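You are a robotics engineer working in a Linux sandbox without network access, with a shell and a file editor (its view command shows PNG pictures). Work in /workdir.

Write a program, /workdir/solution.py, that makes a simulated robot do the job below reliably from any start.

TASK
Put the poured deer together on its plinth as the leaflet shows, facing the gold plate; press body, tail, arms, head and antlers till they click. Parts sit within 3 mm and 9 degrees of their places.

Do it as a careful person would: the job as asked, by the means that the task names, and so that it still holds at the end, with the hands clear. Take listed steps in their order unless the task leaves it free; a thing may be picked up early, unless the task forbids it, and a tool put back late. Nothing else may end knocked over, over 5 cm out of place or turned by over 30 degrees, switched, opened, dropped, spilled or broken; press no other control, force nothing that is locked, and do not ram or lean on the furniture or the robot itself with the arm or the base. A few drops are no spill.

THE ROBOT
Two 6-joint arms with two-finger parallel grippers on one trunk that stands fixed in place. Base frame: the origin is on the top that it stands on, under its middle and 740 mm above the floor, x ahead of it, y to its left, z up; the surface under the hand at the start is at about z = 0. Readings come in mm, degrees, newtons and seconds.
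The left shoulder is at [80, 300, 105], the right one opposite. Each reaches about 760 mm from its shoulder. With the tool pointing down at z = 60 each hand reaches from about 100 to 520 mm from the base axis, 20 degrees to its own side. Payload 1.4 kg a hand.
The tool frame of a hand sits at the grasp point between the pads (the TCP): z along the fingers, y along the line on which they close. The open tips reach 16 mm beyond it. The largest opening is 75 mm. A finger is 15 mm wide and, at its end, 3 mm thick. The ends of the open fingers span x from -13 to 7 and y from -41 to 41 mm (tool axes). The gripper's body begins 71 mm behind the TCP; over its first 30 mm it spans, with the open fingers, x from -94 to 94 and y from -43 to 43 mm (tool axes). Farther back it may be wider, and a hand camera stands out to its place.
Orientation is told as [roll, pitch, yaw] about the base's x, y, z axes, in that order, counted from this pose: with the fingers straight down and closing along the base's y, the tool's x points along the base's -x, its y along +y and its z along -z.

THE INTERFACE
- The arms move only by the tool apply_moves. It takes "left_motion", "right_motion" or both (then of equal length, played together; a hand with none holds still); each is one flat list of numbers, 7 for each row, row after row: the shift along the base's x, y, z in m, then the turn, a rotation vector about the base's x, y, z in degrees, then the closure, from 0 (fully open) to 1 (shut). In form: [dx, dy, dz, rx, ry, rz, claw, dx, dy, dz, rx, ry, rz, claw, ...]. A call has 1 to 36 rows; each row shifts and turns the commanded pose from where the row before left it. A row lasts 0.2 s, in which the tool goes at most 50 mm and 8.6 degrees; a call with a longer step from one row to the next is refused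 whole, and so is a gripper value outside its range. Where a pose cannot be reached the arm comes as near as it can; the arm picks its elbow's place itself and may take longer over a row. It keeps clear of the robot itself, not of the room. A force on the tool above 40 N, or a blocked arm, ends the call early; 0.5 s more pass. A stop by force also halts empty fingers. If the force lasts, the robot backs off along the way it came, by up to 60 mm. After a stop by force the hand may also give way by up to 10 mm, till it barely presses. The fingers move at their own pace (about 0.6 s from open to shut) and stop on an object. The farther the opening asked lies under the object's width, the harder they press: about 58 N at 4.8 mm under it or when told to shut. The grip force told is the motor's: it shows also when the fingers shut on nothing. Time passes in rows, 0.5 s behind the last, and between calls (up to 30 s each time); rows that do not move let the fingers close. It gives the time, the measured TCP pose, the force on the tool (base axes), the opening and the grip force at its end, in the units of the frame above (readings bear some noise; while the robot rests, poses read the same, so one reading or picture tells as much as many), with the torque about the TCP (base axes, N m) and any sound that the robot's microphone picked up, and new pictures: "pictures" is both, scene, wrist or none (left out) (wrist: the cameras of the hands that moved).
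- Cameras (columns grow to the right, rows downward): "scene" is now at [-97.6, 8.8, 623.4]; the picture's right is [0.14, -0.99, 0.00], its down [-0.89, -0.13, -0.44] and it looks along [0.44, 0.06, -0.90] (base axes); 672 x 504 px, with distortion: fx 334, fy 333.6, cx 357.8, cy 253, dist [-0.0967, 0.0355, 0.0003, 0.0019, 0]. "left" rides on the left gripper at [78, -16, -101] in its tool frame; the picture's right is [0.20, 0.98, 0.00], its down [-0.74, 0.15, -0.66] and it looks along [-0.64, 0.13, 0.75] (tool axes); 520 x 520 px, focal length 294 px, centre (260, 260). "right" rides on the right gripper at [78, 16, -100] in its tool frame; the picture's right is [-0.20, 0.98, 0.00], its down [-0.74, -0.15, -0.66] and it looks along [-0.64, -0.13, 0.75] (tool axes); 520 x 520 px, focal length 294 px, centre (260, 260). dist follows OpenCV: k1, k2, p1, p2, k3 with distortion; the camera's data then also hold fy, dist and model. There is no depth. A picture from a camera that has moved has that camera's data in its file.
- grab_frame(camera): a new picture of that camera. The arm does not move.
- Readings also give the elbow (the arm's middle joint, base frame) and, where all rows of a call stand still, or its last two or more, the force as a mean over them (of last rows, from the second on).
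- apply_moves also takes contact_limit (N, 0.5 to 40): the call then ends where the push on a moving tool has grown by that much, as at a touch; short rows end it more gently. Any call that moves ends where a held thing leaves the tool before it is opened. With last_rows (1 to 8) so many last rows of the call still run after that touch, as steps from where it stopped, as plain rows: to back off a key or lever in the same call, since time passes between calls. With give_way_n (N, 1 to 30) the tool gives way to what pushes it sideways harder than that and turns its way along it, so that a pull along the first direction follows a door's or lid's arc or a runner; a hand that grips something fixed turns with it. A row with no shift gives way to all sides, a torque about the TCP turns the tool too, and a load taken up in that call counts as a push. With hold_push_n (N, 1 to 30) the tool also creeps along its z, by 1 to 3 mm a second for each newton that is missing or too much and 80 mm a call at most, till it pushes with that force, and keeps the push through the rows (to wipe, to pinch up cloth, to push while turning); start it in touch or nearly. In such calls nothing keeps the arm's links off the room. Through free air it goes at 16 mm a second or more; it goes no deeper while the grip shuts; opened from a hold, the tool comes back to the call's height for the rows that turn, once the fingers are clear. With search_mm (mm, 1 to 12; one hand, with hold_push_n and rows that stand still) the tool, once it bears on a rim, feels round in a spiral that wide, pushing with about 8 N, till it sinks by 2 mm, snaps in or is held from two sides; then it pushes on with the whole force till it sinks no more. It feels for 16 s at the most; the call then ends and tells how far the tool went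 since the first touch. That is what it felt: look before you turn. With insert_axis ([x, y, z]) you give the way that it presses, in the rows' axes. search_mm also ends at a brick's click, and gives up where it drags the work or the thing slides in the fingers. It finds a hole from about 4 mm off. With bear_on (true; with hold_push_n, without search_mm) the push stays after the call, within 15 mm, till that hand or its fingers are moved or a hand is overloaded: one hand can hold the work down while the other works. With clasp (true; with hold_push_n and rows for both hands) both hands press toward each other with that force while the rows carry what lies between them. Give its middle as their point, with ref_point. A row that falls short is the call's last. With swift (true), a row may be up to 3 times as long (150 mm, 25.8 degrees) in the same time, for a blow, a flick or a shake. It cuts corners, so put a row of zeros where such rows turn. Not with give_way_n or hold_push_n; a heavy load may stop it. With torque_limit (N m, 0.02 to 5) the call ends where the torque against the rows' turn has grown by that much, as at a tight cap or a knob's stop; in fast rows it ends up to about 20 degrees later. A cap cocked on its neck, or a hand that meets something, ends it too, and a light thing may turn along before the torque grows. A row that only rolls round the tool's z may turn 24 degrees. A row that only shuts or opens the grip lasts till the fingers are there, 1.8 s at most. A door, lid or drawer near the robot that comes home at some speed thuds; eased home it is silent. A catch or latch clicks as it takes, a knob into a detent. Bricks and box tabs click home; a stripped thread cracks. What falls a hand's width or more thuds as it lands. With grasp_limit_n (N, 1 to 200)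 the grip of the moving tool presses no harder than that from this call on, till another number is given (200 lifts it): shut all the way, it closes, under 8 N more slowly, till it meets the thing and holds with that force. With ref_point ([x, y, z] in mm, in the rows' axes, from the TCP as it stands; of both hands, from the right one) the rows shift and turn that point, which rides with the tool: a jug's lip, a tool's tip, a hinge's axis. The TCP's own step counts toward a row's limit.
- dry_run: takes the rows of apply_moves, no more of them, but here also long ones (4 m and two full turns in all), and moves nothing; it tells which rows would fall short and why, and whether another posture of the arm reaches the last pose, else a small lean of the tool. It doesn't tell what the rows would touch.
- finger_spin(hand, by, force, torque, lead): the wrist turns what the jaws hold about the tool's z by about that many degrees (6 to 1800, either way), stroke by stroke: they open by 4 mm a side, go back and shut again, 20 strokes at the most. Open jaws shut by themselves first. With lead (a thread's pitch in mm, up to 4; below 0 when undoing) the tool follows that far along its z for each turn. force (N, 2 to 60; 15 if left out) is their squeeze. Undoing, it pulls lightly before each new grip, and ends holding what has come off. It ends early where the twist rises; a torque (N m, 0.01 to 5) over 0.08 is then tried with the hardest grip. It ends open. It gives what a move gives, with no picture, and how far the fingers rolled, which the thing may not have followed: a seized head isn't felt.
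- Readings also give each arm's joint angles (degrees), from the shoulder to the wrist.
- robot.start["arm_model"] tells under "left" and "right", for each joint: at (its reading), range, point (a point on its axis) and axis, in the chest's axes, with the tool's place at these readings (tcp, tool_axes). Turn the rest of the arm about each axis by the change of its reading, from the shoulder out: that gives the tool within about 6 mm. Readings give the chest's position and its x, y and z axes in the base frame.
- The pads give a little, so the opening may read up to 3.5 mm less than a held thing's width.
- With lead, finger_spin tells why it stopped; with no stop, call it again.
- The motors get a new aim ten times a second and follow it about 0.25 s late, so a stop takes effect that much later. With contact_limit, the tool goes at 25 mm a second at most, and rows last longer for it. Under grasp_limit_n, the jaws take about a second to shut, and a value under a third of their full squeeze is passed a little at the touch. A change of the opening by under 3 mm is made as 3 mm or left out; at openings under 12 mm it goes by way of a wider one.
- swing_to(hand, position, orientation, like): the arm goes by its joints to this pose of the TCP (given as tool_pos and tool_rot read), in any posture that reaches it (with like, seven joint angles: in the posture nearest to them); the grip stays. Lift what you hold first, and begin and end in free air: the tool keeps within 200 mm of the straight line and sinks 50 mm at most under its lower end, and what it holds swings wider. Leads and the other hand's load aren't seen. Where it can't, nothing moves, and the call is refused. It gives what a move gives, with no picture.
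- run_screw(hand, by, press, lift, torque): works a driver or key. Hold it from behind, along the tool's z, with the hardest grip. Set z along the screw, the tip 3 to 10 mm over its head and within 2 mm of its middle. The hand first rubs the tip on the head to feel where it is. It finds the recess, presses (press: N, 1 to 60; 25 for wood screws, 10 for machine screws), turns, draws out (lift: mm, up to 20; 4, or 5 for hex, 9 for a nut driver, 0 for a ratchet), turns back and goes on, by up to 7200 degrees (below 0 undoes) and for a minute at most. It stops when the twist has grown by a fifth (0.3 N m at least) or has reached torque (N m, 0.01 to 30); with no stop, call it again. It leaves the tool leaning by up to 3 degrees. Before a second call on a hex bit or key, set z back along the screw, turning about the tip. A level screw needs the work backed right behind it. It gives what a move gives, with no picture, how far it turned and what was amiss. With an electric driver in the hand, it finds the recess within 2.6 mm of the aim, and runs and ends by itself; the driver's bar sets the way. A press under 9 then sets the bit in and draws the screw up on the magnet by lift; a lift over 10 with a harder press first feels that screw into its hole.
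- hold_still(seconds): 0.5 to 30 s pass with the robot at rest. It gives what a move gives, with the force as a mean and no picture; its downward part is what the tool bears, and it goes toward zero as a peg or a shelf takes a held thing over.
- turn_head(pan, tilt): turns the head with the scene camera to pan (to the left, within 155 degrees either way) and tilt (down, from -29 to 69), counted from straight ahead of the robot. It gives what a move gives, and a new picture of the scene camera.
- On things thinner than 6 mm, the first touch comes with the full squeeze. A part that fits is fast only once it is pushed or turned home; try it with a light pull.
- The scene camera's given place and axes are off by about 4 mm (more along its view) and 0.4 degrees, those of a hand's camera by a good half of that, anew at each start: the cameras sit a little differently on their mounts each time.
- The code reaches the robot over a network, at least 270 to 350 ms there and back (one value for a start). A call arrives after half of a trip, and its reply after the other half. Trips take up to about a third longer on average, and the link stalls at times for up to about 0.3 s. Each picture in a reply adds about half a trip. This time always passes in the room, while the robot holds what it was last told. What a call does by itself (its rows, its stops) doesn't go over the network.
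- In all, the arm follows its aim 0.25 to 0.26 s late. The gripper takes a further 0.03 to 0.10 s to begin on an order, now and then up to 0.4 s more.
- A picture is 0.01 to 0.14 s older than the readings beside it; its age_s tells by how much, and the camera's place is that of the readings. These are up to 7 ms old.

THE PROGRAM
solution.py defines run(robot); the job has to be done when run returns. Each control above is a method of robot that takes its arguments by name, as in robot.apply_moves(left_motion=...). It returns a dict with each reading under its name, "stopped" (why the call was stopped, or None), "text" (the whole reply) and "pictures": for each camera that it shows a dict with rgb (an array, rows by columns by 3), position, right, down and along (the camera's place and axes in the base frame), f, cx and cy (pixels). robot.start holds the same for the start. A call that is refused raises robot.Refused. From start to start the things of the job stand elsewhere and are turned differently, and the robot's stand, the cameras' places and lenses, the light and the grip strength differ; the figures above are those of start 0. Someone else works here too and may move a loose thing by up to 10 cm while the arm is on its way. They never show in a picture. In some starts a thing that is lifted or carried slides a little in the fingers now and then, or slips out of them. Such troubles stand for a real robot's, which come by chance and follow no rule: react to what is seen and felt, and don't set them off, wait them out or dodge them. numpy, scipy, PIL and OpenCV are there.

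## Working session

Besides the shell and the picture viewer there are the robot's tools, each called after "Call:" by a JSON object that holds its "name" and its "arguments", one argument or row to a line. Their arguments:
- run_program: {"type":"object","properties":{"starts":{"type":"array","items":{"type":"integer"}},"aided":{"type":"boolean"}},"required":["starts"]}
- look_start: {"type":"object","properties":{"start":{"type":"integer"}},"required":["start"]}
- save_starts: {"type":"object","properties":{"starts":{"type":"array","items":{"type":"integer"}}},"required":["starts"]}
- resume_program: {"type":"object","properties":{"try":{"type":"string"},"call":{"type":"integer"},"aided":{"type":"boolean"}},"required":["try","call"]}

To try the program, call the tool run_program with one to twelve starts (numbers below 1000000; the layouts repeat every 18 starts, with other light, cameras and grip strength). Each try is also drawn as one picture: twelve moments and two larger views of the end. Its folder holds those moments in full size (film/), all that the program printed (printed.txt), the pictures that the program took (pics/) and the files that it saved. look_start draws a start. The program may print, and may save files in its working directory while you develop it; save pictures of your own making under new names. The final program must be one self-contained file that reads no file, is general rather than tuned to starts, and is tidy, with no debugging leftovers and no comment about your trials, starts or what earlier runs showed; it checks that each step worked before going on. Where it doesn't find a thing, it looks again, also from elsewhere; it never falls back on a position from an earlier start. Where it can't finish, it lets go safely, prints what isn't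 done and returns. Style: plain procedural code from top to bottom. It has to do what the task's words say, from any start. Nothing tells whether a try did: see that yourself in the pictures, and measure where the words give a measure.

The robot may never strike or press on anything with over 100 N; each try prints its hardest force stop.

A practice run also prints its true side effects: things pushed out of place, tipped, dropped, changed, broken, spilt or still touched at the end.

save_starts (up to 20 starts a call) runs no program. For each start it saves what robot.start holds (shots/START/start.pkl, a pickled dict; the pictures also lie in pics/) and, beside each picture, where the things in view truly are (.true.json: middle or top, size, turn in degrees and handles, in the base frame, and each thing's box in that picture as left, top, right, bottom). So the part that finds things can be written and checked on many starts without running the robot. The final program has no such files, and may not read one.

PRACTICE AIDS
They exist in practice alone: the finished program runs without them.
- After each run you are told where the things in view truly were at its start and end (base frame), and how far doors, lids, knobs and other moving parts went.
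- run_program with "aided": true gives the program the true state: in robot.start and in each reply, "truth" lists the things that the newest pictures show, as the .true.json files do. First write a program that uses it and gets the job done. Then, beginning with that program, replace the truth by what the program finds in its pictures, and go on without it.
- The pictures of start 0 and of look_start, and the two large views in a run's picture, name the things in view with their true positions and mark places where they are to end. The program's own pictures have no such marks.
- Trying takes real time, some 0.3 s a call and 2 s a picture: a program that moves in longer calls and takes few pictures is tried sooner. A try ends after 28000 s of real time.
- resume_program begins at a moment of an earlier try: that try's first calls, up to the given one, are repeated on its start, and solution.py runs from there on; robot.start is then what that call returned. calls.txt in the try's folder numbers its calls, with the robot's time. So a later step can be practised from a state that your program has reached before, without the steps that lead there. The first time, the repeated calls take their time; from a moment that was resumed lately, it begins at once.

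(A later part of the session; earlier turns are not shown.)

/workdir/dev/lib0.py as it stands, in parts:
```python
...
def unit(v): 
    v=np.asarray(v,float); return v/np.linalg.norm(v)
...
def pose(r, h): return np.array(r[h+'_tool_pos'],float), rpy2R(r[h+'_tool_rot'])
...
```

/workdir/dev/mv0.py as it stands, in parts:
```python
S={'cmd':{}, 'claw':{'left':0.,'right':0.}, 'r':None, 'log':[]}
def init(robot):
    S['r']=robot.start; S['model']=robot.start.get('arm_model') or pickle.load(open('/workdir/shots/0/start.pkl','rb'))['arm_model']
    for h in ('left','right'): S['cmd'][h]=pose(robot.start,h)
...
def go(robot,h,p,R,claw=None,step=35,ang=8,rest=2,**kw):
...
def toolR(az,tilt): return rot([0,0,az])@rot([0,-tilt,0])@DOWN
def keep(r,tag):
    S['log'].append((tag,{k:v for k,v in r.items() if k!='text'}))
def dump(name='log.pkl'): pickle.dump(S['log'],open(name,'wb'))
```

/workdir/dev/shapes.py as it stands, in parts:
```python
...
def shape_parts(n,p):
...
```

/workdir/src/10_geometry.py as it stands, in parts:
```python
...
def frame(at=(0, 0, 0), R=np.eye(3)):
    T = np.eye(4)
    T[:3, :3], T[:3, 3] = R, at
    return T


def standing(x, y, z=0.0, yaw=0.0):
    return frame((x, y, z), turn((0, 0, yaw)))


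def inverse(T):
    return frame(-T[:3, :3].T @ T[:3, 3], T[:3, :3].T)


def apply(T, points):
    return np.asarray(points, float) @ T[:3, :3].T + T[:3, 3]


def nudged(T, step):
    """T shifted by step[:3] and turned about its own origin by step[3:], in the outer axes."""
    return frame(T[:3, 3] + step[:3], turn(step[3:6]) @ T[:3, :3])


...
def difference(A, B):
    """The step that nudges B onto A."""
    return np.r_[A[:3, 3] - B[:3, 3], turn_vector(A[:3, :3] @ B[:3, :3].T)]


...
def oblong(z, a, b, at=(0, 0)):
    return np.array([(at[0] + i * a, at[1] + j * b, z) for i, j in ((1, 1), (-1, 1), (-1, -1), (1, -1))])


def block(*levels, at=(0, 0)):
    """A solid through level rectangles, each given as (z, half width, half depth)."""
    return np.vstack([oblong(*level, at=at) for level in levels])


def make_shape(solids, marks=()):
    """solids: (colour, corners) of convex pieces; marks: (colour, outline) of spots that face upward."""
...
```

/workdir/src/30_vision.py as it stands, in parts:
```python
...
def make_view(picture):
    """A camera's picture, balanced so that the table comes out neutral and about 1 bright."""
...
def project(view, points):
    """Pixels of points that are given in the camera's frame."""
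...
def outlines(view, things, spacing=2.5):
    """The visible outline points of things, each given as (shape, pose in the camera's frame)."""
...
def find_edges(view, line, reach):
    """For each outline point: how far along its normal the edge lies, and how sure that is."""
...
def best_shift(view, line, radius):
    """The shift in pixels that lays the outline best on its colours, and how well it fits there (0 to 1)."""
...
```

```bash
cd /workdir; cat > src/15_kinematics.py <<'E'
# ---------------------------------------------------------------- the robot's arms

HANDS = ("left", "right")
SIDE = {"left": 1, "right": -1}
FINGERS_DOWN = np.diag([-1.0, 1.0, -1.0])
SHOULDER_OUT, UPPER_ARM, FOREARM, FOREARM_BEND, WRIST_LINK = 20.1, 264.0, 252.0, 13.73, 73.6
WRIST_IN_TOOL = np.array([-44.0, 0.0, -166.5])
JOINT_LOW = np.array([-148.0, -88, 2, -88, 2, -118])
JOINT_HIGH = np.array([173.0, 118, 175, 88, 178, 118])


def other(hand):
    return "right" if hand == "left" else "left"


def arm_base(hand):
    return np.array([60.0, 300.0 * SIDE[hand], 105.0])


def about(axis, degrees):
    """Rotation matrices about x, y or z (0, 1, 2), for one angle or an array of them."""
    c, s = np.cos(np.radians(degrees)), np.sin(np.radians(degrees))
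    R = np.zeros(np.shape(degrees) + (3, 3))
    i, j = (axis + 1) % 3, (axis + 2) % 3
    R[..., axis, axis], R[..., i, i], R[..., j, j], R[..., j, i], R[..., i, j] = 1, c, c, s, -s
    return R


def tool_axes(azimuth, tilt):
    """Fingers tilted from straight down toward the azimuth, with the camera on the side away from it."""
    return about(2, azimuth) @ about(1, -tilt) @ FINGERS_DOWN


def arm_points(hand, q):
    """Shoulder, elbow, end of the forearm and wrist, and the tool's pose, at the joint angles q[..., 6]."""
    q1, q2, q3, q4, q5, q6 = np.moveaxis(q, -1, 0)
    plane = about(2, -SIDE[hand] * q1)
    link = plane @ about(1, q2 + q3 + q4 - 180)
    shoulder = arm_base(hand) + SHOULDER_OUT * plane[..., 0]
    elbow = shoulder + UPPER_ARM * (plane @ about(1, q2))[..., 2]
    forearm_end = elbow + FOREARM * (plane @ about(1, q2 + q3 - FOREARM_BEND))[..., 2]
    wrist = forearm_end - WRIST_LINK * link[..., 2]
    T = np.zeros(np.shape(q1) + (4, 4))
    T[..., :3, :3] = link @ about(0, SIDE[hand] * (q5 - 90)) @ about(2, SIDE[hand] * q6) @ FINGERS_DOWN
    T[..., :3, 3] = wrist - T[..., :3, :3] @ WRIST_IN_TOOL
    T[..., 3, 3] = 1
    return np.stack([shoulder, elbow, forearm_end, wrist], -2), T


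def tool_at(hand, q):
    return arm_points(hand, q)[1]


def joints_for(hand, T):
    """The joint angles for the tool poses T[..., 4, 4]; poses out of reach get an elbow angle out of range."""
    wrist = T[..., :3, 3] + T[..., :3, :3] @ WRIST_IN_TOOL - arm_base(hand)
    swing = np.degrees(np.arctan2(wrist[..., 1], wrist[..., 0]))
    M = about(2, -swing) @ T[..., :3, :3] @ FINGERS_DOWN
    pitch = np.arctan2(M[..., 0, 2], M[..., 2, 2])
    sideways = -np.degrees(np.arcsin(np.clip(M[..., 1, 2], -1, 1)))
    roll = np.degrees(np.arctan2(M[..., 1, 0], M[..., 1, 1]))
    out = np.hypot(wrist[..., 0], wrist[..., 1]) - SHOULDER_OUT + WRIST_LINK * np.sin(pitch)
    high = wrist[..., 2] + WRIST_LINK * np.cos(pitch)
    cosine = (out ** 2 + high ** 2 - UPPER_ARM ** 2 - FOREARM ** 2) / (2 * UPPER_ARM * FOREARM)
    bend = np.arccos(np.clip(cosine, -1, 1))
    q2 = np.degrees(np.arctan2(out, high) - np.arctan2(FOREARM * np.sin(bend), UPPER_ARM + FOREARM * np.cos(bend)))
    q3 = np.degrees(bend) + FOREARM_BEND - 100 * np.maximum(cosine - 1, 0)
    side = SIDE[hand]
    return np.stack([-side * swing, q2, q3, np.degrees(pitch) + 180 - q2 - q3, 90 + side * sideways, side * roll], -1)


def joint_room(q):
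    """How far the joints are from their stops; a nearly straight elbow or a sharply bent wrist counts as one."""
    low, high = np.maximum(JOINT_LOW, (-100, -70, 26, -88, 22, -118)), np.minimum(JOINT_HIGH, (125, 100, 150, 88, 158, 118))
    return np.minimum(q - low, high - q).min(-1)


def gravity_load(hand, q):
    """Roughly the torques (N m) that the arm's own weight puts on joints 2 to 5."""
    (shoulder, elbow, forearm_end, wrist), T = arm_points(hand, q)
    masses = ((1.4, (shoulder + elbow) / 2), (1.0, (elbow + forearm_end) / 2), (0.8, wrist), (0.7, wrist + 90 * T[:3, 2]))
    across = about(2, -SIDE[hand] * q[0])[:, 1]
    axes = (across, across, across, SIDE[hand] * np.cross(across, unit(forearm_end - wrist)))
    return np.array([sum(0.0098 * m * np.cross(UP, at - joint) @ axes[i] for m, at in masses[i:])
                     for i, joint in enumerate((shoulder, elbow, forearm_end, wrist))])
E
cat > src/40_belief.py <<'E'
# ---------------------------------------------------------------- what the robot believes
# One Kalman filter holds the errors of both arms and the poses of all things. Each thing's
# pose is kept relative to what carries it: the table, the plinth, the rack or a hand.

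BASE, ZEROS, SAG, MOUNT, WOBBLE = slice(0, 6), slice(6, 12), slice(12, 16), slice(16, 22), slice(22, 28)
ARM_DOUBT = np.r_[6, 6, 4, 0.8, 0.8, 0.8, 1, 1, 1, 2.5, 2.5, 2, 0.03, 0.06, 0.3, 0.5,
                  2.2, 2.2, 2.2, 0.3, 0.3, 0.3, 0.6, 0.6, 0.5, 0.12, 0.12, 0.12]
USUAL_SAG = (0.045, 0.05, 0.5, 0.9)

things = {}
hands = {}
belief = {}


def start_belief(reply):
    things.clear()
    slots = np.arange(2 * len(ARM_DOUBT) + 6 * len(SHAPES))
    belief["mean"], belief["cov"] = np.zeros(len(slots)), np.eye(len(slots))
    for number, hand in enumerate(HANDS):
        slot = slots[number * len(ARM_DOUBT):][:len(ARM_DOUBT)]
        read = read_pose(reply, hand)
        mount = inverse(read) @ make_view(reply["pictures"][hand])["pose"]
        hands[hand] = {"slot": slot, "read": read, "aim": read, "looked": read, "mount": mount,
                       "width": reply[hand + "_grip_width"], "closure": 0.0}
        belief["mean"][slot[SAG]] = USUAL_SAG
        belief["cov"][slot, slot] = ARM_DOUBT ** 2
    belief["slots"] = dict(zip(SHAPES, slots[2 * len(ARM_DOUBT):].reshape(-1, 6)))


def read_pose(reply, hand):
    R = Rotation.from_euler("xyz", reply[hand + "_tool_rot"], degrees=True).as_matrix()
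    return frame(reply[hand + "_tool_pos"], R @ FINGERS_DOWN)


def bent_joints(hand, q, error):
    return error[ZEROS] + np.r_[0, error[SAG] * gravity_load(hand, q), 0]


def base_error(hand, error):
    return nudged(frame(arm_base(hand)), error[BASE]) @ frame(-arm_base(hand))


def true_tool(hand, x):
    """Where the tool is, given where it is read and the arm's errors."""
    error = x[hands[hand]["slot"]]
    q = joints_for(hand, hands[hand]["read"])
    return nudged(base_error(hand, error) @ tool_at(hand, q + bent_joints(hand, q, error)), error[WOBBLE])


def joints_to_read(hand, T):
    """The joint readings at which the tool truly is at T."""
    error = belief["mean"][hands[hand]["slot"]]
    q = joints_for(hand, inverse(base_error(hand, error)) @ nudged(T, -error[WOBBLE]))
    return q - bent_joints(hand, q - bent_joints(hand, q, error), error)


def pose_of(name, x=None):
    """The pose of a thing, of a hand's tool, or of a hand's camera, which is named (hand, "camera")."""
    x = belief["mean"] if x is None else x
    if name is None:
        return np.eye(4)
    if name in HANDS:
        return true_tool(name, x)
    if isinstance(name, tuple):
        hand = hands[name[0]]
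        return true_tool(name[0], x) @ nudged(hand["mount"], x[hand["slot"]][MOUNT])
    return pose_of(things[name]["on"], x) @ nudged(things[name]["pose"], x[belief["slots"][name]])


def slots_of(name):
    if name is None:
        return np.zeros(0, int)
    if name in HANDS or isinstance(name, tuple):
        return hands[name if name in HANDS else name[0]]["slot"]
    return np.r_[belief["slots"][name], slots_of(things[name]["on"])]


def pose_slopes(name):
    """How the pose changes with each entry of the belief: shift and turn about the base frame's origin."""
    if name in things:
        slopes = pose_slopes(things[name]["on"])
        varied = belief["slots"][name]
    else:
        slopes = np.zeros((6, len(belief["mean"])))
        varied = slots_of(name)
    back = inverse(pose_of(name))
    for i in varied:
        x = belief["mean"].copy()
        x[i] += 0.01
        D = pose_of(name, x) @ back
        slopes[:, i] = np.r_[D[:3, 3], D[2, 1], D[0, 2], D[1, 0]] / 0.01
    return slopes


def place_thing(name, on, pose, doubt):
    """Forget what was known of a thing and put it at pose on its carrier."""
    things[name] = {**things.get(name, {}), "on": on, "pose": pose}
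    slot = belief["slots"][name]
    belief["mean"][slot] = belief["cov"][slot] = belief["cov"][:, slot] = 0
    belief["cov"][slot, slot] = np.square(doubt)


def add_doubt(name, doubt):
    slot = belief["slots"][name]
    belief["cov"][slot, slot] += np.square(doubt)


def fade_wobble(hand):
    """What the model of the arm leaves unexplained changes as the arm moves on."""
    step = difference(hands[hand]["read"], hands[hand]["looked"])
    kept = 0.97 * np.exp(-np.linalg.norm(step * (1, 1, 1, 3, 3, 3)) / 150)
    slot = hands[hand]["slot"][WOBBLE]
    belief["mean"][slot] *= kept
    belief["cov"][slot] *= kept
    belief["cov"][:, slot] *= kept
    belief["cov"][slot, slot] += (1 - kept ** 2) * ARM_DOUBT[WOBBLE] ** 2
    hands[hand]["looked"] = hands[hand]["read"]


def fingers_of(hand):
    """Shape, carrier and pose on it of a hand's fingers."""
    return [(FINGERS[side], hand, frame((0, side * hands[hand]["width"] / 2, 0))) for side in (-1, 1)]


def seen_outlines(hand, view, names):
    """The outlines, in a hand's picture, of the named things and of the fingers, with everything else hiding them."""
    back = inverse(pose_of((hand, "camera")))
    items = [(SHAPES[name], name, np.eye(4)) for name in things] + fingers_of(hand) + fingers_of(other(hand))
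    poses = {name: back @ pose_of(name) for name in (*things, *HANDS)}
    line = outlines(view, [(shape, poses[name] @ T) for shape, name, T in items])
    if line is None:
        return {}
    owner = np.array([name for _, name, _ in items])[line["thing"]]
    return {name: {key: column[owner == name] for key, column in line.items()}
            for name in names if (owner == name).sum() >= 12}


def pixel_slopes(hand, view, points, directions, slopes):
    """How the pixels of points (camera frame) move along directions; slopes is the thing's less the camera's."""
    camera = pose_of((hand, "camera"))
    pull = np.c_[directions, -(directions * points[:, :2]).sum(1) / points[:, 2]] * view["focal"][0] / points[:, 2:]
    pull = pull @ camera[:3, :3].T
    return np.c_[pull, np.cross(apply(camera, points), pull)] @ slopes


def absorb(prior, rows, misses):
    """Set the belief to the prior, corrected by measurements that are scaled to unit noise."""
    mean, cov = prior
    A, b = np.vstack(rows), np.concatenate(misses)
    root = np.linalg.cholesky(cov + 1e-9 * np.eye(len(mean)))
    B = A @ root
    gain = root @ np.linalg.inv(np.eye(len(mean)) + B.T @ B)
    belief["mean"] = mean + gain @ (B.T @ (b + A @ (belief["mean"] - mean)))
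    belief["cov"] = gain @ root.T


def match_roughly(hand, view, name, slopes, widen):
    """Where a thing's place in the picture is in doubt, find it by its colours and pull the belief there."""
    line = seen_outlines(hand, view, [name]).get(name)
    if line is None:
        return None
    A = pixel_slopes(hand, view, np.tile(line["point"].mean(0), (2, 1)), np.eye(2), slopes)
    spread = np.sqrt(np.linalg.eigvalsh(A @ belief["cov"] @ A.T).max())
    if spread < 1.5 and not widen:
        return None
    shift, fit = best_shift(view, line, int(min(3 * spread + 4 + widen, 90)))
    if fit < 0.25:
        return None
    absorb((belief["mean"], belief["cov"]), [A / 2], [shift / 2])
    return fit


def match_edges(views, names, slopes, prior, reaches):
    """Fit the belief to the edges in the pictures; tells for each thing the share of its outline that was met."""
    for reach in reaches:
        rows, misses, met = [], [], {}
        for hand, view in views.items():
            for name, line in seen_outlines(hand, view, names).items():
                offset, sure = find_edges(view, line, reach)
                weight = np.sqrt(sure / (1 + (offset / max(0.6, reach / 3)) ** 2))
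                A = pixel_slopes(hand, view, line["point"], line["normal"], slopes[name] - slopes[hand, "camera"])
                A, b = A * weight[:, None], offset * weight
                # Blur makes a whole outline look a little fat or lean, which must not count as depth.
                damping = (1 - 1 / np.sqrt(1 + 0.3 ** 2 * weight @ weight)) / max(weight @ weight, 1e-9)
                rows.append(A - damping * np.outer(weight, weight @ A))
                misses.append(b - damping * weight * (weight @ b))
                met.setdefault(name, []).append((sure > 0.3) & (np.abs(offset) < 1.2))
        if not rows:
            return {}
        absorb(prior, rows, misses)
    return {name: (np.concatenate(hits).mean(), len(np.concatenate(hits))) for name, hits in met.items()}


def take_in(views, names, widen=0):
    """Update the belief from hand pictures. Gives the named things whose outlines were found."""
    for hand in views:
        fade_wobble(hand)
    prior = belief["mean"].copy(), belief["cov"].copy()
    names = list(names)
    slopes = {name: pose_slopes(name) for name in (*names, *[(hand, "camera") for hand in views])}
    while names:
        for hand, view in views.items():
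            for name in list(seen_outlines(hand, view, names)):
                match_roughly(hand, view, name, slopes[name] - slopes[hand, "camera"], widen)
        met = match_edges(views, names, slopes, prior, (7, 5, 4, 3, 2, 2))
        missed = [name for name in met if met[name][0] < 0.45]
        if not missed:
            break
        names.remove(min(missed, key=lambda name: met[name][0]))
        belief["mean"], belief["cov"] = prior[0].copy(), prior[1].copy()
        met = {}
    for name in things:
        slot = belief["slots"][name]
        things[name]["pose"] = nudged(things[name]["pose"], belief["mean"][slot])
        belief["mean"][slot] = 0
    return met
E
cat > dev/base.py <<'E'
import pickle,sys,json,time,glob,os
for f in ['10_geometry','15_kinematics','30_vision','40_belief']: exec(open(f'/workdir/src/{f}.py').read())
exec(open('/workdir/dev/shapes.py').read())
exec(open('/workdir/dev/util.py').read())
E
cat > dev/util.py <<'E'
np.set_printoptions(precision=2, suppress=True, linewidth=180)
def tiles(ims,cols,out='/workdir/view/a.png'):
    ims=list(ims)
    while len(ims)%cols: ims.append(ims[0]*0)
    cv2.imwrite(out,np.vstack([np.hstack(ims[i:i+cols]) for i in range(0,len(ims),cols)]))
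def crop_overlay(view,rgb,things,centre_cam,half_mm,size=390,label='',gamma=1):
    uv=project(view,np.array(centre_cam)); half=int(min(250,half_mm*view['focal'][0]/centre_cam[2]))
    x,y=np.clip(np.round(uv).astype(int),-100,700); sc=size/(2*half)
    if gamma!=1: rgb=(255*(rgb/255.)**gamma).astype(np.uint8)
    im=cv2.copyMakeBorder(rgb[:,:,::-1],400,400,400,400,0)[y-half+400:y+half+400,x-half+400:x+half+400]
    im=cv2.resize(im,(size,size),interpolation=cv2.INTER_CUBIC)
    l=outlines(view,things,2) if things else None
    if l is not None:
        for p in l['pixel']: cv2.circle(im,tuple(np.round((p-[x-half,y-half]+0.5)*sc-0.5).astype(int).tolist()),1 if sc>1.5 else 0,(0,255,255),-1)
    if view['dist'] is None: im=im[::-1,::-1].copy()
    cv2.putText(im,label,(5,15),0,0.5,(255,255,0),1)
    return im
def truth_poses(T):
    """poses of upright things from a truth list"""
    out={}
    def cen(t,off=(0,0),z=0,dyaw=0): return standing(*t['centre'][:2],z,t['yaw']+dyaw)@frame((-off[0],-off[1],0))
    rack=[t for t in T if 'rack' in t['name']]
    for t in T:
        n=t['name']
        if 'plinth' in n: out['plinth']=cen(t)
        elif 'leg' in n: out['leg2' if 'leg1' in out else 'leg1']=cen(t)
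        elif 'collar' in n: out['collar']=cen(t,(0,-4.7))
        elif 'body' in n: out['body']=cen(t,(0,5))
        elif 'head' in n: out['head']=cen(t,(0,-4.3))
        elif 'rack' in n: out['rack']=cen(t)
    return out
def start_truth(s):
    th=[]
    for c in ['scene','left','right']:
        for x in json.load(open(f'/workdir/shots/{s}/pics/000_{c}.true.json'))['things']:
            if not any(x['centre']==y['centre'] for y in th): th.append(x)
    return th
E
cat > dev/e4.py <<'E'
def run(robot):
    init(robot); keep(robot.start,'start')
    def snap(tag):
        a=robot.grab_frame(camera='left'); b=robot.grab_frame(camera='right')
        r=dict(S['r']); r['pictures']={**a['pictures'],**b['pictures']}; keep(r,tag)
    def go2(h,p,R,**k):
        r=go(robot,h,p,R,**k)
        if np.linalg.norm(pose(r,h)[0]-p)>8: print([l for l in r['text'].split('\n') if len(l)>70])
    for h,o,s in (('left','right',1),('right','left',-1)):
        for p,az,tilt in (([300,200,150],-30,15),([260,100,140],-80,10),([330,60,140],-120,20),([300,150,150],0,25)):
            go2(h,np.array(p)*[1,s,1],toolR(s*az,tilt)); snap(('cal',))
        go2(h,[300,s*200,150],toolR(-s*30,15))
        go2(o,[300,-s*200,200],toolR(s*45,40))
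        go2(o,[300,-s*70,240],toolR(s*85,40))
        for az,tilt,claw,y,z in ((-90,10,0,70,130),(-135,10,0,70,130),(-135,10,1,70,130),(-90,10,1,70,130),(-45,10,0.5,50,130),(0,10,0,30,130),(0,10,1,30,130),(45,5,0,50,130),(60,0,0.7,60,120),(0,0,0,60,120),(-90,60,0,20,150),(-90,75,0,0,150),(-90,75,1,0,150),(-45,60,0.3,0,150),(-20,60,0,0,150)):
            R=toolR(s*az,tilt); p=np.array([300,s*y,z])
            if not reach(h,p,R): print('no',az,tilt); continue
            go2(h,p,R,claw=claw,rest=4); snap((h,az,tilt,claw))
        go2(h,[300,s*200,150],toolR(-s*30,15),claw=0)
        go2(o,[300,-s*200,200],toolR(s*45,40))
    dump()
E
cat dev/lib0.py dev/mv0.py dev/e4.py > solution.py
```

```text
(no output)
```

Call:
{"name": "run_program", "arguments": {
  "starts": [2]
}}

```text
start 2: the program ran to its end; ended at 162 s after 124 calls; force stops 0; side effects: none; picture: runs/006_start2/film.png
truly, at the start (base frame, mm): figure plinth middle [202.0, 221.0, 32.0], turned -161.0 degrees; deer leg middle [286.0, -54.0, 18.0], turned -26.0 degrees; deer leg middle [273.0, 14.0, 18.0], turned -159.0 degrees; bell collar middle [409.0, -58.0, 6.0], turned -35.0 degrees; deer body middle [523.0, 247.0, 37.0], turned 31.0 degrees; deer head middle [199.0, 87.0, 23.0], turned -84.0 degrees; deer tail middle [389.0, -264.0, 51.0], turned -99.0 degrees; deer arm middle [216.0, -110.0, 10.0], turned -93.0 degrees; antler middle [384.0, -221.0, 61.0], turned 171.0 degrees; deer arm middle [221.0, -222.0, 10.0], turned 144.0 degrees; antler middle [365.0, -346.0, 61.0], turned -9.0 degrees; figure parts rack middle [385.0, -264.0, 22.0], turned -99.0 degrees; deer leaflet middle [624.0, -83.0, 133.0], turned -99.0 degrees
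truly, at the end (base frame, mm): figure plinth middle [202.0, 221.0, 32.0], turned -161.0 degrees; deer leg middle [286.0, -54.0, 18.0], turned -26.0 degrees; deer leg middle [273.0, 14.0, 18.0], turned -159.0 degrees; bell collar middle [409.0, -58.0, 6.0], turned -35.0 degrees; deer body middle [523.0, 247.0, 37.0], turned 31.0 degrees; deer head middle [199.0, 87.0, 23.0], turned -84.0 degrees; deer tail middle [389.0, -264.0, 51.0], turned -99.0 degrees; deer arm middle [216.0, -110.0, 10.0], turned -93.0 degrees; antler middle [384.0, -221.0, 61.0], turned 171.0 degrees; deer arm middle [221.0, -222.0, 10.0], turned 144.0 degrees; antler middle [365.0, -346.0, 61.0], turned -9.0 degrees; figure parts rack middle [385.0, -264.0, 22.0], turned -99.0 degrees; deer leaflet middle [624.0, -83.0, 133.0], turned -99.0 degrees
['left hand out of reach, approached as far as the arm can: row 4 (row 4: the arm would meet the other arm; short by 2.0 mm and 5.0 degrees)']
OFF [300  30 130] [299.4  58.9 130.4] None 
['left hand out of reach, approached as far as the arm can: row 1 (row 1: the arm would meet the other arm; short by 3.0 mm and 7.0 degrees)']
OFF [300  30 130] [299.9  58.6 130.3] None 
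['left hand out of reach, approached as far as the arm can: row 1 (row 1: the arm would meet the other arm; short by 3.0 mm and 7.0 degrees)']
['right hand out of reach, approached as far as the arm can: row 5 (row 5: the arm would meet the other arm; short by 3.0 mm and 7.0 degrees)']
OFF [300 -30 130] [299.1 -58.8 130.2] None 
['right hand out of reach, approached as far as the arm can: row 1 (row 1: the arm would meet the other arm; short by 3.0 mm and 7.0 degrees)']
OFF [300 -30 130] [299.6 -58.9 130. ] None 
['right hand out of reach, approached as far as the arm can: row 1 (row 1: the arm would meet the other arm; short by 3.0 mm and 8.0 degrees)']
```

```bash
cd /workdir; cat > dev/carve.py <<'E'
exec(open('/workdir/dev/base.py').read())
P,_,_=pickle.load(open('dev/fit2.pkl','rb'))
SHAPES={n:make_shape(*shape_parts(n.rstrip('12'),P[n.rstrip('12')])) for n in ('plinth','leg1','leg2','collar','body','head','rack')}
FINGERS={s:make_shape([(None,block((-70,30,8),at=(-20,s*8)).tolist().__class__ and np.vstack([oblong(-70,45,8,(-35,s*8)),oblong(16,9,2,(-3,s*2))]))]) for s in (-1,1)}
L=pickle.load(open('runs/006_start2/log.pkl','rb'))
start_belief(L[0][1])
for n,T in truth_poses(start_truth(2)).items(): place_thing(n,None,T,(.5,.5,.01,.01,.01,.6))
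out=[]
for rep in range(2):
  for tag,r in L:
    views={h:make_view(r['pictures'][h]) for h in HANDS}
    for h in HANDS: hands[h]['read']=views[h]['pose']@inverse(hands[h]['mount']); hands[h]['width']=r[h+'_grip_width']
    t=time.time(); met=take_in(views,list(things))
    if rep==0 and len(out)<6: print(tag,round(time.time()-t,2),{k:(round(a,2),b) for k,(a,b) in met.items()})
    out.append((tag,{h:(pose_of((h,'camera')),hands[h]['mount'],hands[h]['width']) for h in HANDS}))
for h in HANDS: print(belief['mean'][hands[h]['slot']],'\n',np.sqrt(np.diag(belief['cov']))[hands[h]['slot']],'\n',hands[h]['mount'])
pickle.dump(out[len(L):],open('dev/carve.pkl','wb'))
ims=[]
for i in (5,6,7,13,15,16,17,18,19,24,25,34):
    tag,r=L[i]; 
    if len(tag)<2: continue
    h=tag[0]; o=other(h); c=out[len(L)+i][1]; v=make_view(r['pictures'][o])
    T=inverse(c[o][0])@c[h][0]@inverse(c[h][1])
    ims.append(crop_overlay(v,r['pictures'][o]['rgb'],[(FINGERS[s],T@frame((0,s*c[h][2]/2,0))) for s in (-1,1)],apply(T,(-20,0,-35)),90,label=str(tag),gamma=0.6))
tiles(ims,4)
E
python3 dev/carve.py
```

```text
start 0.24 {'body': (np.float64(0.95), 86), 'rack': (np.float64(0.91), 229)}
('cal',) 0.33 {'leg1': (np.float64(0.96), 26), 'leg2': (np.float64(0.93), 69), 'collar': (np.float64(0.95), 41), 'body': (np.float64(0.95), 38), 'head': (np.float64(0.84), 55), 'rack': (np.float64(0.91), 294)}
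('cal',) 0.34 {'leg1': (np.float64(1.0), 52), 'leg2': (np.float64(0.98), 62), 'collar': (np.float64(0.87), 15), 'head': (np.float64(0.8), 205), 'rack': (np.float64(0.89), 348)}
('cal',) 0.34 {'leg1': (np.float64(0.97), 58), 'leg2': (np.float64(1.0), 71), 'collar': (np.float64(0.98), 57), 'head': (np.float64(0.84), 199), 'rack': (np.float64(0.93), 290)}
('cal',) 0.22 {'collar': (np.float64(0.97), 64), 'body': (np.float64(0.83), 65), 'rack': (np.float64(0.92), 230)}
('left', -90, 10, 0) 0.45 {'leg1': (np.float64(1.0), 57), 'leg2': (np.float64(0.93), 123), 'head': (np.float64(0.85), 319), 'rack': (np.float64(0.79), 115), 'plinth': (np.float64(0.81), 134), 'collar': (np.float64(1.0), 22), 'body': (np.float64(0.73), 63)}
[-1.82  1.12 -0.62  0.02 -0.35  0.13 -0.24 -0.39 -0.11 -0.17 -1.24 -0.47  0.05  0.06  0.21  0.77  2.21  0.06 -1.9  -0.06  0.25  0.   -0.01  0.31  0.11  0.02 -0.04  0.09] 
 [0.6  0.54 0.98 0.1  0.13 0.63 0.63 0.24 0.35 0.19 0.06 0.29 0.01 0.05 0.07 0.19 0.23 0.64 0.47 0.04 0.04 0.28 0.38 0.36 0.3  0.06 0.07 0.06] 
 [[   0.2    -0.74   -0.64   77.11]
 [   0.98    0.15    0.13  -16.65]
 [   0.     -0.66    0.75 -100.72]
 [   0.      0.      0.      1.  ]]
[13.02 -1.2  -0.15 -0.41 -0.32 -0.21 -0.39 -0.39  0.18  2.75 -2.23 -0.6   0.06  0.05  0.43  0.93 -0.31  0.96 -1.45 -0.28  0.2  -0.06  0.14  0.21 -0.14 -0.05 -0.02 -0.02] 
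 [0.58 0.52 0.89 0.08 0.11 0.62 0.62 0.23 0.33 0.17 0.06 0.29 0.01 0.05 0.07 0.17 0.23 0.63 0.42 0.04 0.04 0.28 0.46 0.37 0.36 0.08 0.1  0.08] 
 [[  -0.2    -0.74   -0.64   78.05]
 [   0.98   -0.15   -0.13   16.31]
 [   0.     -0.66    0.75 -100.49]
 [   0.      0.      0.      1.  ]]
```

View /workdir/view/a.png

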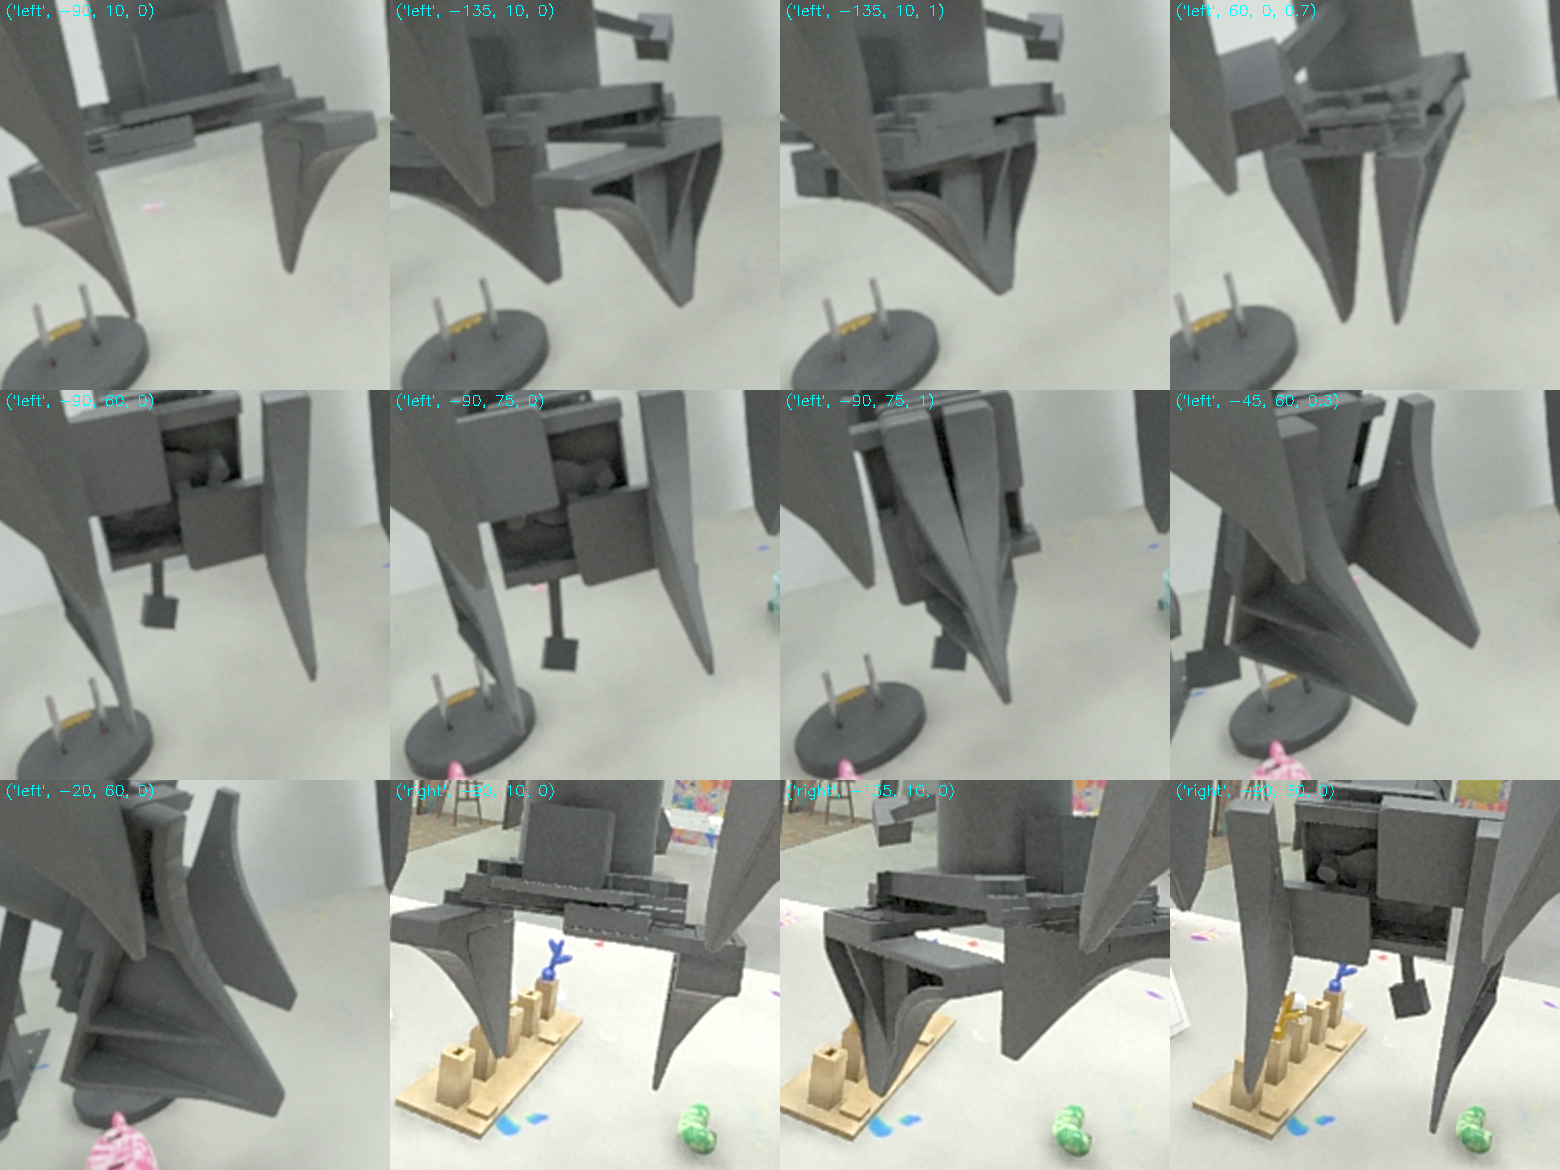

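```bash
cd /workdir; cat > dev/carve2.py <<'E'
exec(open('/workdir/dev/base.py').read())
L=pickle.load(open('runs/006_start2/log.pkl','rb')); out=pickle.load(open('dev/carve.pkl','rb'))
xs,ys,zs=np.arange(-110,30,1.),np.arange(-10,45,1.),np.arange(-85,24,1.)
G=np.stack(np.meshgrid(xs,ys,zs,indexing='ij'),-1).reshape(-1,3)
ims=[];res={}
for h in HANDS:
  for s in (1,-1):
    votes=np.zeros(len(G))
    for (tag,r),(_,c) in zip(L,out):
        if tag[0]!=h: continue
        for o in HANDS:
            v=make_view(r['pictures'][o]); T=inverse(c[o][0])@c[h][0]@inverse(c[h][1])
            X=apply(T,G*(1,s,1)+(0,s*c[h][2]/2,0)); px=np.round(project(v,X)).astype(int)
            ok=(px>=0).all(1)&(px<520).all(1)&(X[:,2]>20)
            g=cv2.GaussianBlur(v['rgb'].mean(2),(0,0),0.7)
            votes[ok]+=(g[px[ok,1],px[ok,0]]>0.68)*(0.3 if o==h else 1)
    V=(votes<1.9).reshape(len(xs),len(ys),len(zs)); res[h,s]=V
    print(h,s)
    for z in (18,16,14,12,10,6,0,-10,-20,-30,-40,-50,-56,-62):
        m=V[:,:,np.argmin(abs(zs-z))]
        if m.any():
            print('  z',z,'x',xs[m.any(1)][[0,-1]],'y',ys[m.any(0)][[0,-1]],' y-range at x:',{int(x):ys[m[np.argmin(abs(xs-x))]][[0,-1]].astype(int).tolist() for x in (5,0,-10,-20,-40,-70) if m[np.argmin(abs(xs-x))].any()}) if (h,s) in (('left',1),('left',-1)) or z>-11 else 0
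    a=np.hstack([V.sum(1).T*8,V.sum(0).T*3]); ims.append(cv2.resize(np.clip(a+60*(a>0),0,255).astype(np.uint8),None,fx=4,fy=4,interpolation=0))
tiles(ims,2)
E
python3 dev/carve2.py
```

```text
left 1
  z 16 x [-8.  1.] y [0. 2.]  y-range at x: {0: [0, 1]}
  z 14 x [-12.   2.] y [-1.  3.]  y-range at x: {0: [0, 2], -10: [0, 2]}
  z 12 x [-14.   2.] y [-2.  3.]  y-range at x: {0: [0, 3], -10: [-1, 2]}
  z 10 x [-15.   2.] y [-2.  4.]  y-range at x: {0: [0, 3], -10: [-2, 2]}
  z 6 x [-19.   2.] y [-2.  5.]  y-range at x: {0: [0, 4], -10: [-2, 4]}
  z 0 x [-25.   3.] y [-3.  7.]  y-range at x: {0: [0, 5], -10: [-2, 6], -20: [-1, 5]}
  z -10 x [-35.   3.] y [-3. 10.]  y-range at x: {0: [1, 6], -10: [-2, 9], -20: [-3, 8]}
  z -20 x [-45.   4.] y [-4. 13.]  y-range at x: {0: [1, 11], -10: [-1, 12], -20: [-3, 12], -40: [1, 11]}
  z -30 x [-55.   6.] y [-4. 16.]  y-range at x: {5: [6, 9], 0: [2, 16], -10: [0, 16], -20: [-3, 16], -40: [-2, 15]}
  z -40 x [-79.   8.] y [-10.  21.]  y-range at x: {5: [6, 15], 0: [3, 19], -10: [0, 20], -20: [-2, 20], -40: [-6, 20], -70: [0, 9]}
  z -50 x [-98.  10.] y [-10.  25.]  y-range at x: {5: [7, 19], 0: [3, 23], -10: [-5, 22], -20: [-10, 24], -40: [-10, 25], -70: [-10, 24]}
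  z -56 x [-97.  11.] y [-10.  28.]  y-range at x: {5: [8, 20], 0: [4, 24], -10: [-10, 24], -20: [-10, 27], -40: [-10, 27], -70: [-10, 27]}
  z -62 x [-95.  16.] y [-10.  30.]  y-range at x: {5: [8, 20], 0: [-10, 23], -10: [-10, 28], -20: [-10, 30], -40: [-10, 28], -70: [10, 20]}
left -1
  z 16 x [-8.  1.] y [1. 3.]  y-range at x: {0: [1, 2]}
  z 14 x [-11.   2.] y [1. 4.]  y-range at x: {0: [1, 2], -10: [1, 3]}
  z 12 x [-12.   2.] y [1. 4.]  y-range at x: {0: [1, 3], -10: [1, 3]}
  z 10 x [-15.   2.] y [1. 4.]  y-range at x: {0: [1, 3], -10: [1, 4]}
  z 6 x [-19.   3.] y [0. 5.]  y-range at x: {0: [0, 4], -10: [1, 4]}
  z 0 x [-24.   4.] y [1. 6.]  y-range at x: {0: [2, 5], -10: [1, 6], -20: [1, 6]}
  z -10 x [-34.   5.] y [ 1. 10.]  y-range at x: {5: [4, 4], 0: [2, 7], -10: [2, 9], -20: [1, 9]}
  z -20 x [-44.   7.] y [ 1. 14.]  y-range at x: {5: [4, 8], 0: [3, 11], -10: [2, 13], -20: [1, 14], -40: [2, 12]}
  z -30 x [-55.  10.] y [ 1. 19.]  y-range at x: {5: [5, 13], 0: [3, 15], -10: [3, 17], -20: [2, 19], -40: [2, 17]}
  z -40 x [-67.  12.] y [ 2. 22.]  y-range at x: {5: [6, 17], 0: [4, 19], -10: [3, 22], -20: [3, 21], -40: [3, 21]}
  z -50 x [-92.  13.] y [-10.  27.]  y-range at x: {5: [6, 21], 0: [4, 23], -10: [5, 23], -20: [4, 23], -40: [2, 23], -70: [-9, 26]}
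  z -56 x [-109.   16.] y [-10.  30.]  y-range at x: {5: [7, 22], 0: [5, 25], -10: [5, 24], -20: [4, 24], -40: [3, 24], -70: [-10, 29]}
  z -62 x [-106.    8.] y [-10.  30.]  y-range at x: {5: [9, 20], 0: [9, 17], -10: [6, 21], -20: [-4, 23], -40: [-10, 25], -70: [-10, 29]}
right 1
  z 18 x [2. 2.] y [-1. -1.]  y-range at x: {}
  z 16 x [-6.  6.] y [-1.  0.]  y-range at x: {5: [-1, 0], 0: [-1, 0]}
  z 14 x [-8.  7.] y [-1.  1.]  y-range at x: {5: [-1, 0], 0: [-1, 0]}
  z 12 x [-10.   7.] y [-1.  1.]  y-range at x: {5: [-1, 0], 0: [-1, 0], -10: [-1, 1]}
  z 10 x [-12.   7.] y [-1.  2.]  y-range at x: {5: [-1, 1], 0: [-1, 1], -10: [-1, 2]}
  z 6 x [-16.   7.] y [-1.  3.]  y-range at x: {5: [-1, 1], 0: [-1, 2], -10: [-1, 2]}
  z 0 x [-22.   8.] y [-1.  5.]  y-range at x: {5: [-1, 2], 0: [0, 3], -10: [-1, 4], -20: [0, 3]}
  z -10 x [-31.   9.] y [0. 9.]  y-range at x: {5: [0, 5], 0: [0, 6], -10: [0, 8], -20: [0, 7]}
right -1
  z 18 x [0. 0.] y [3. 3.]  y-range at x: {0: [3, 3]}
  z 16 x [-7.  6.] y [2. 5.]  y-range at x: {5: [2, 3], 0: [2, 4]}
  z 14 x [-8.  6.] y [1. 5.]  y-range at x: {5: [2, 4], 0: [1, 5]}
  z 12 x [-10.   7.] y [0. 6.]  y-range at x: {5: [1, 4], 0: [1, 6], -10: [3, 3]}
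  z 10 x [-13.   7.] y [0. 7.]  y-range at x: {5: [2, 5], 0: [0, 7], -10: [2, 4]}
  z 6 x [-16.   7.] y [-1.  8.]  y-range at x: {5: [2, 6], 0: [-1, 8], -10: [1, 6]}
  z 0 x [-23.   8.] y [-2. 10.]  y-range at x: {5: [1, 7], 0: [-2, 10], -10: [0, 8], -20: [3, 7]}
  z -10 x [-32.   8.] y [-3. 13.]  y-range at x: {5: [3, 9], 0: [-3, 11], -10: [-2, 12], -20: [0, 10]}
```

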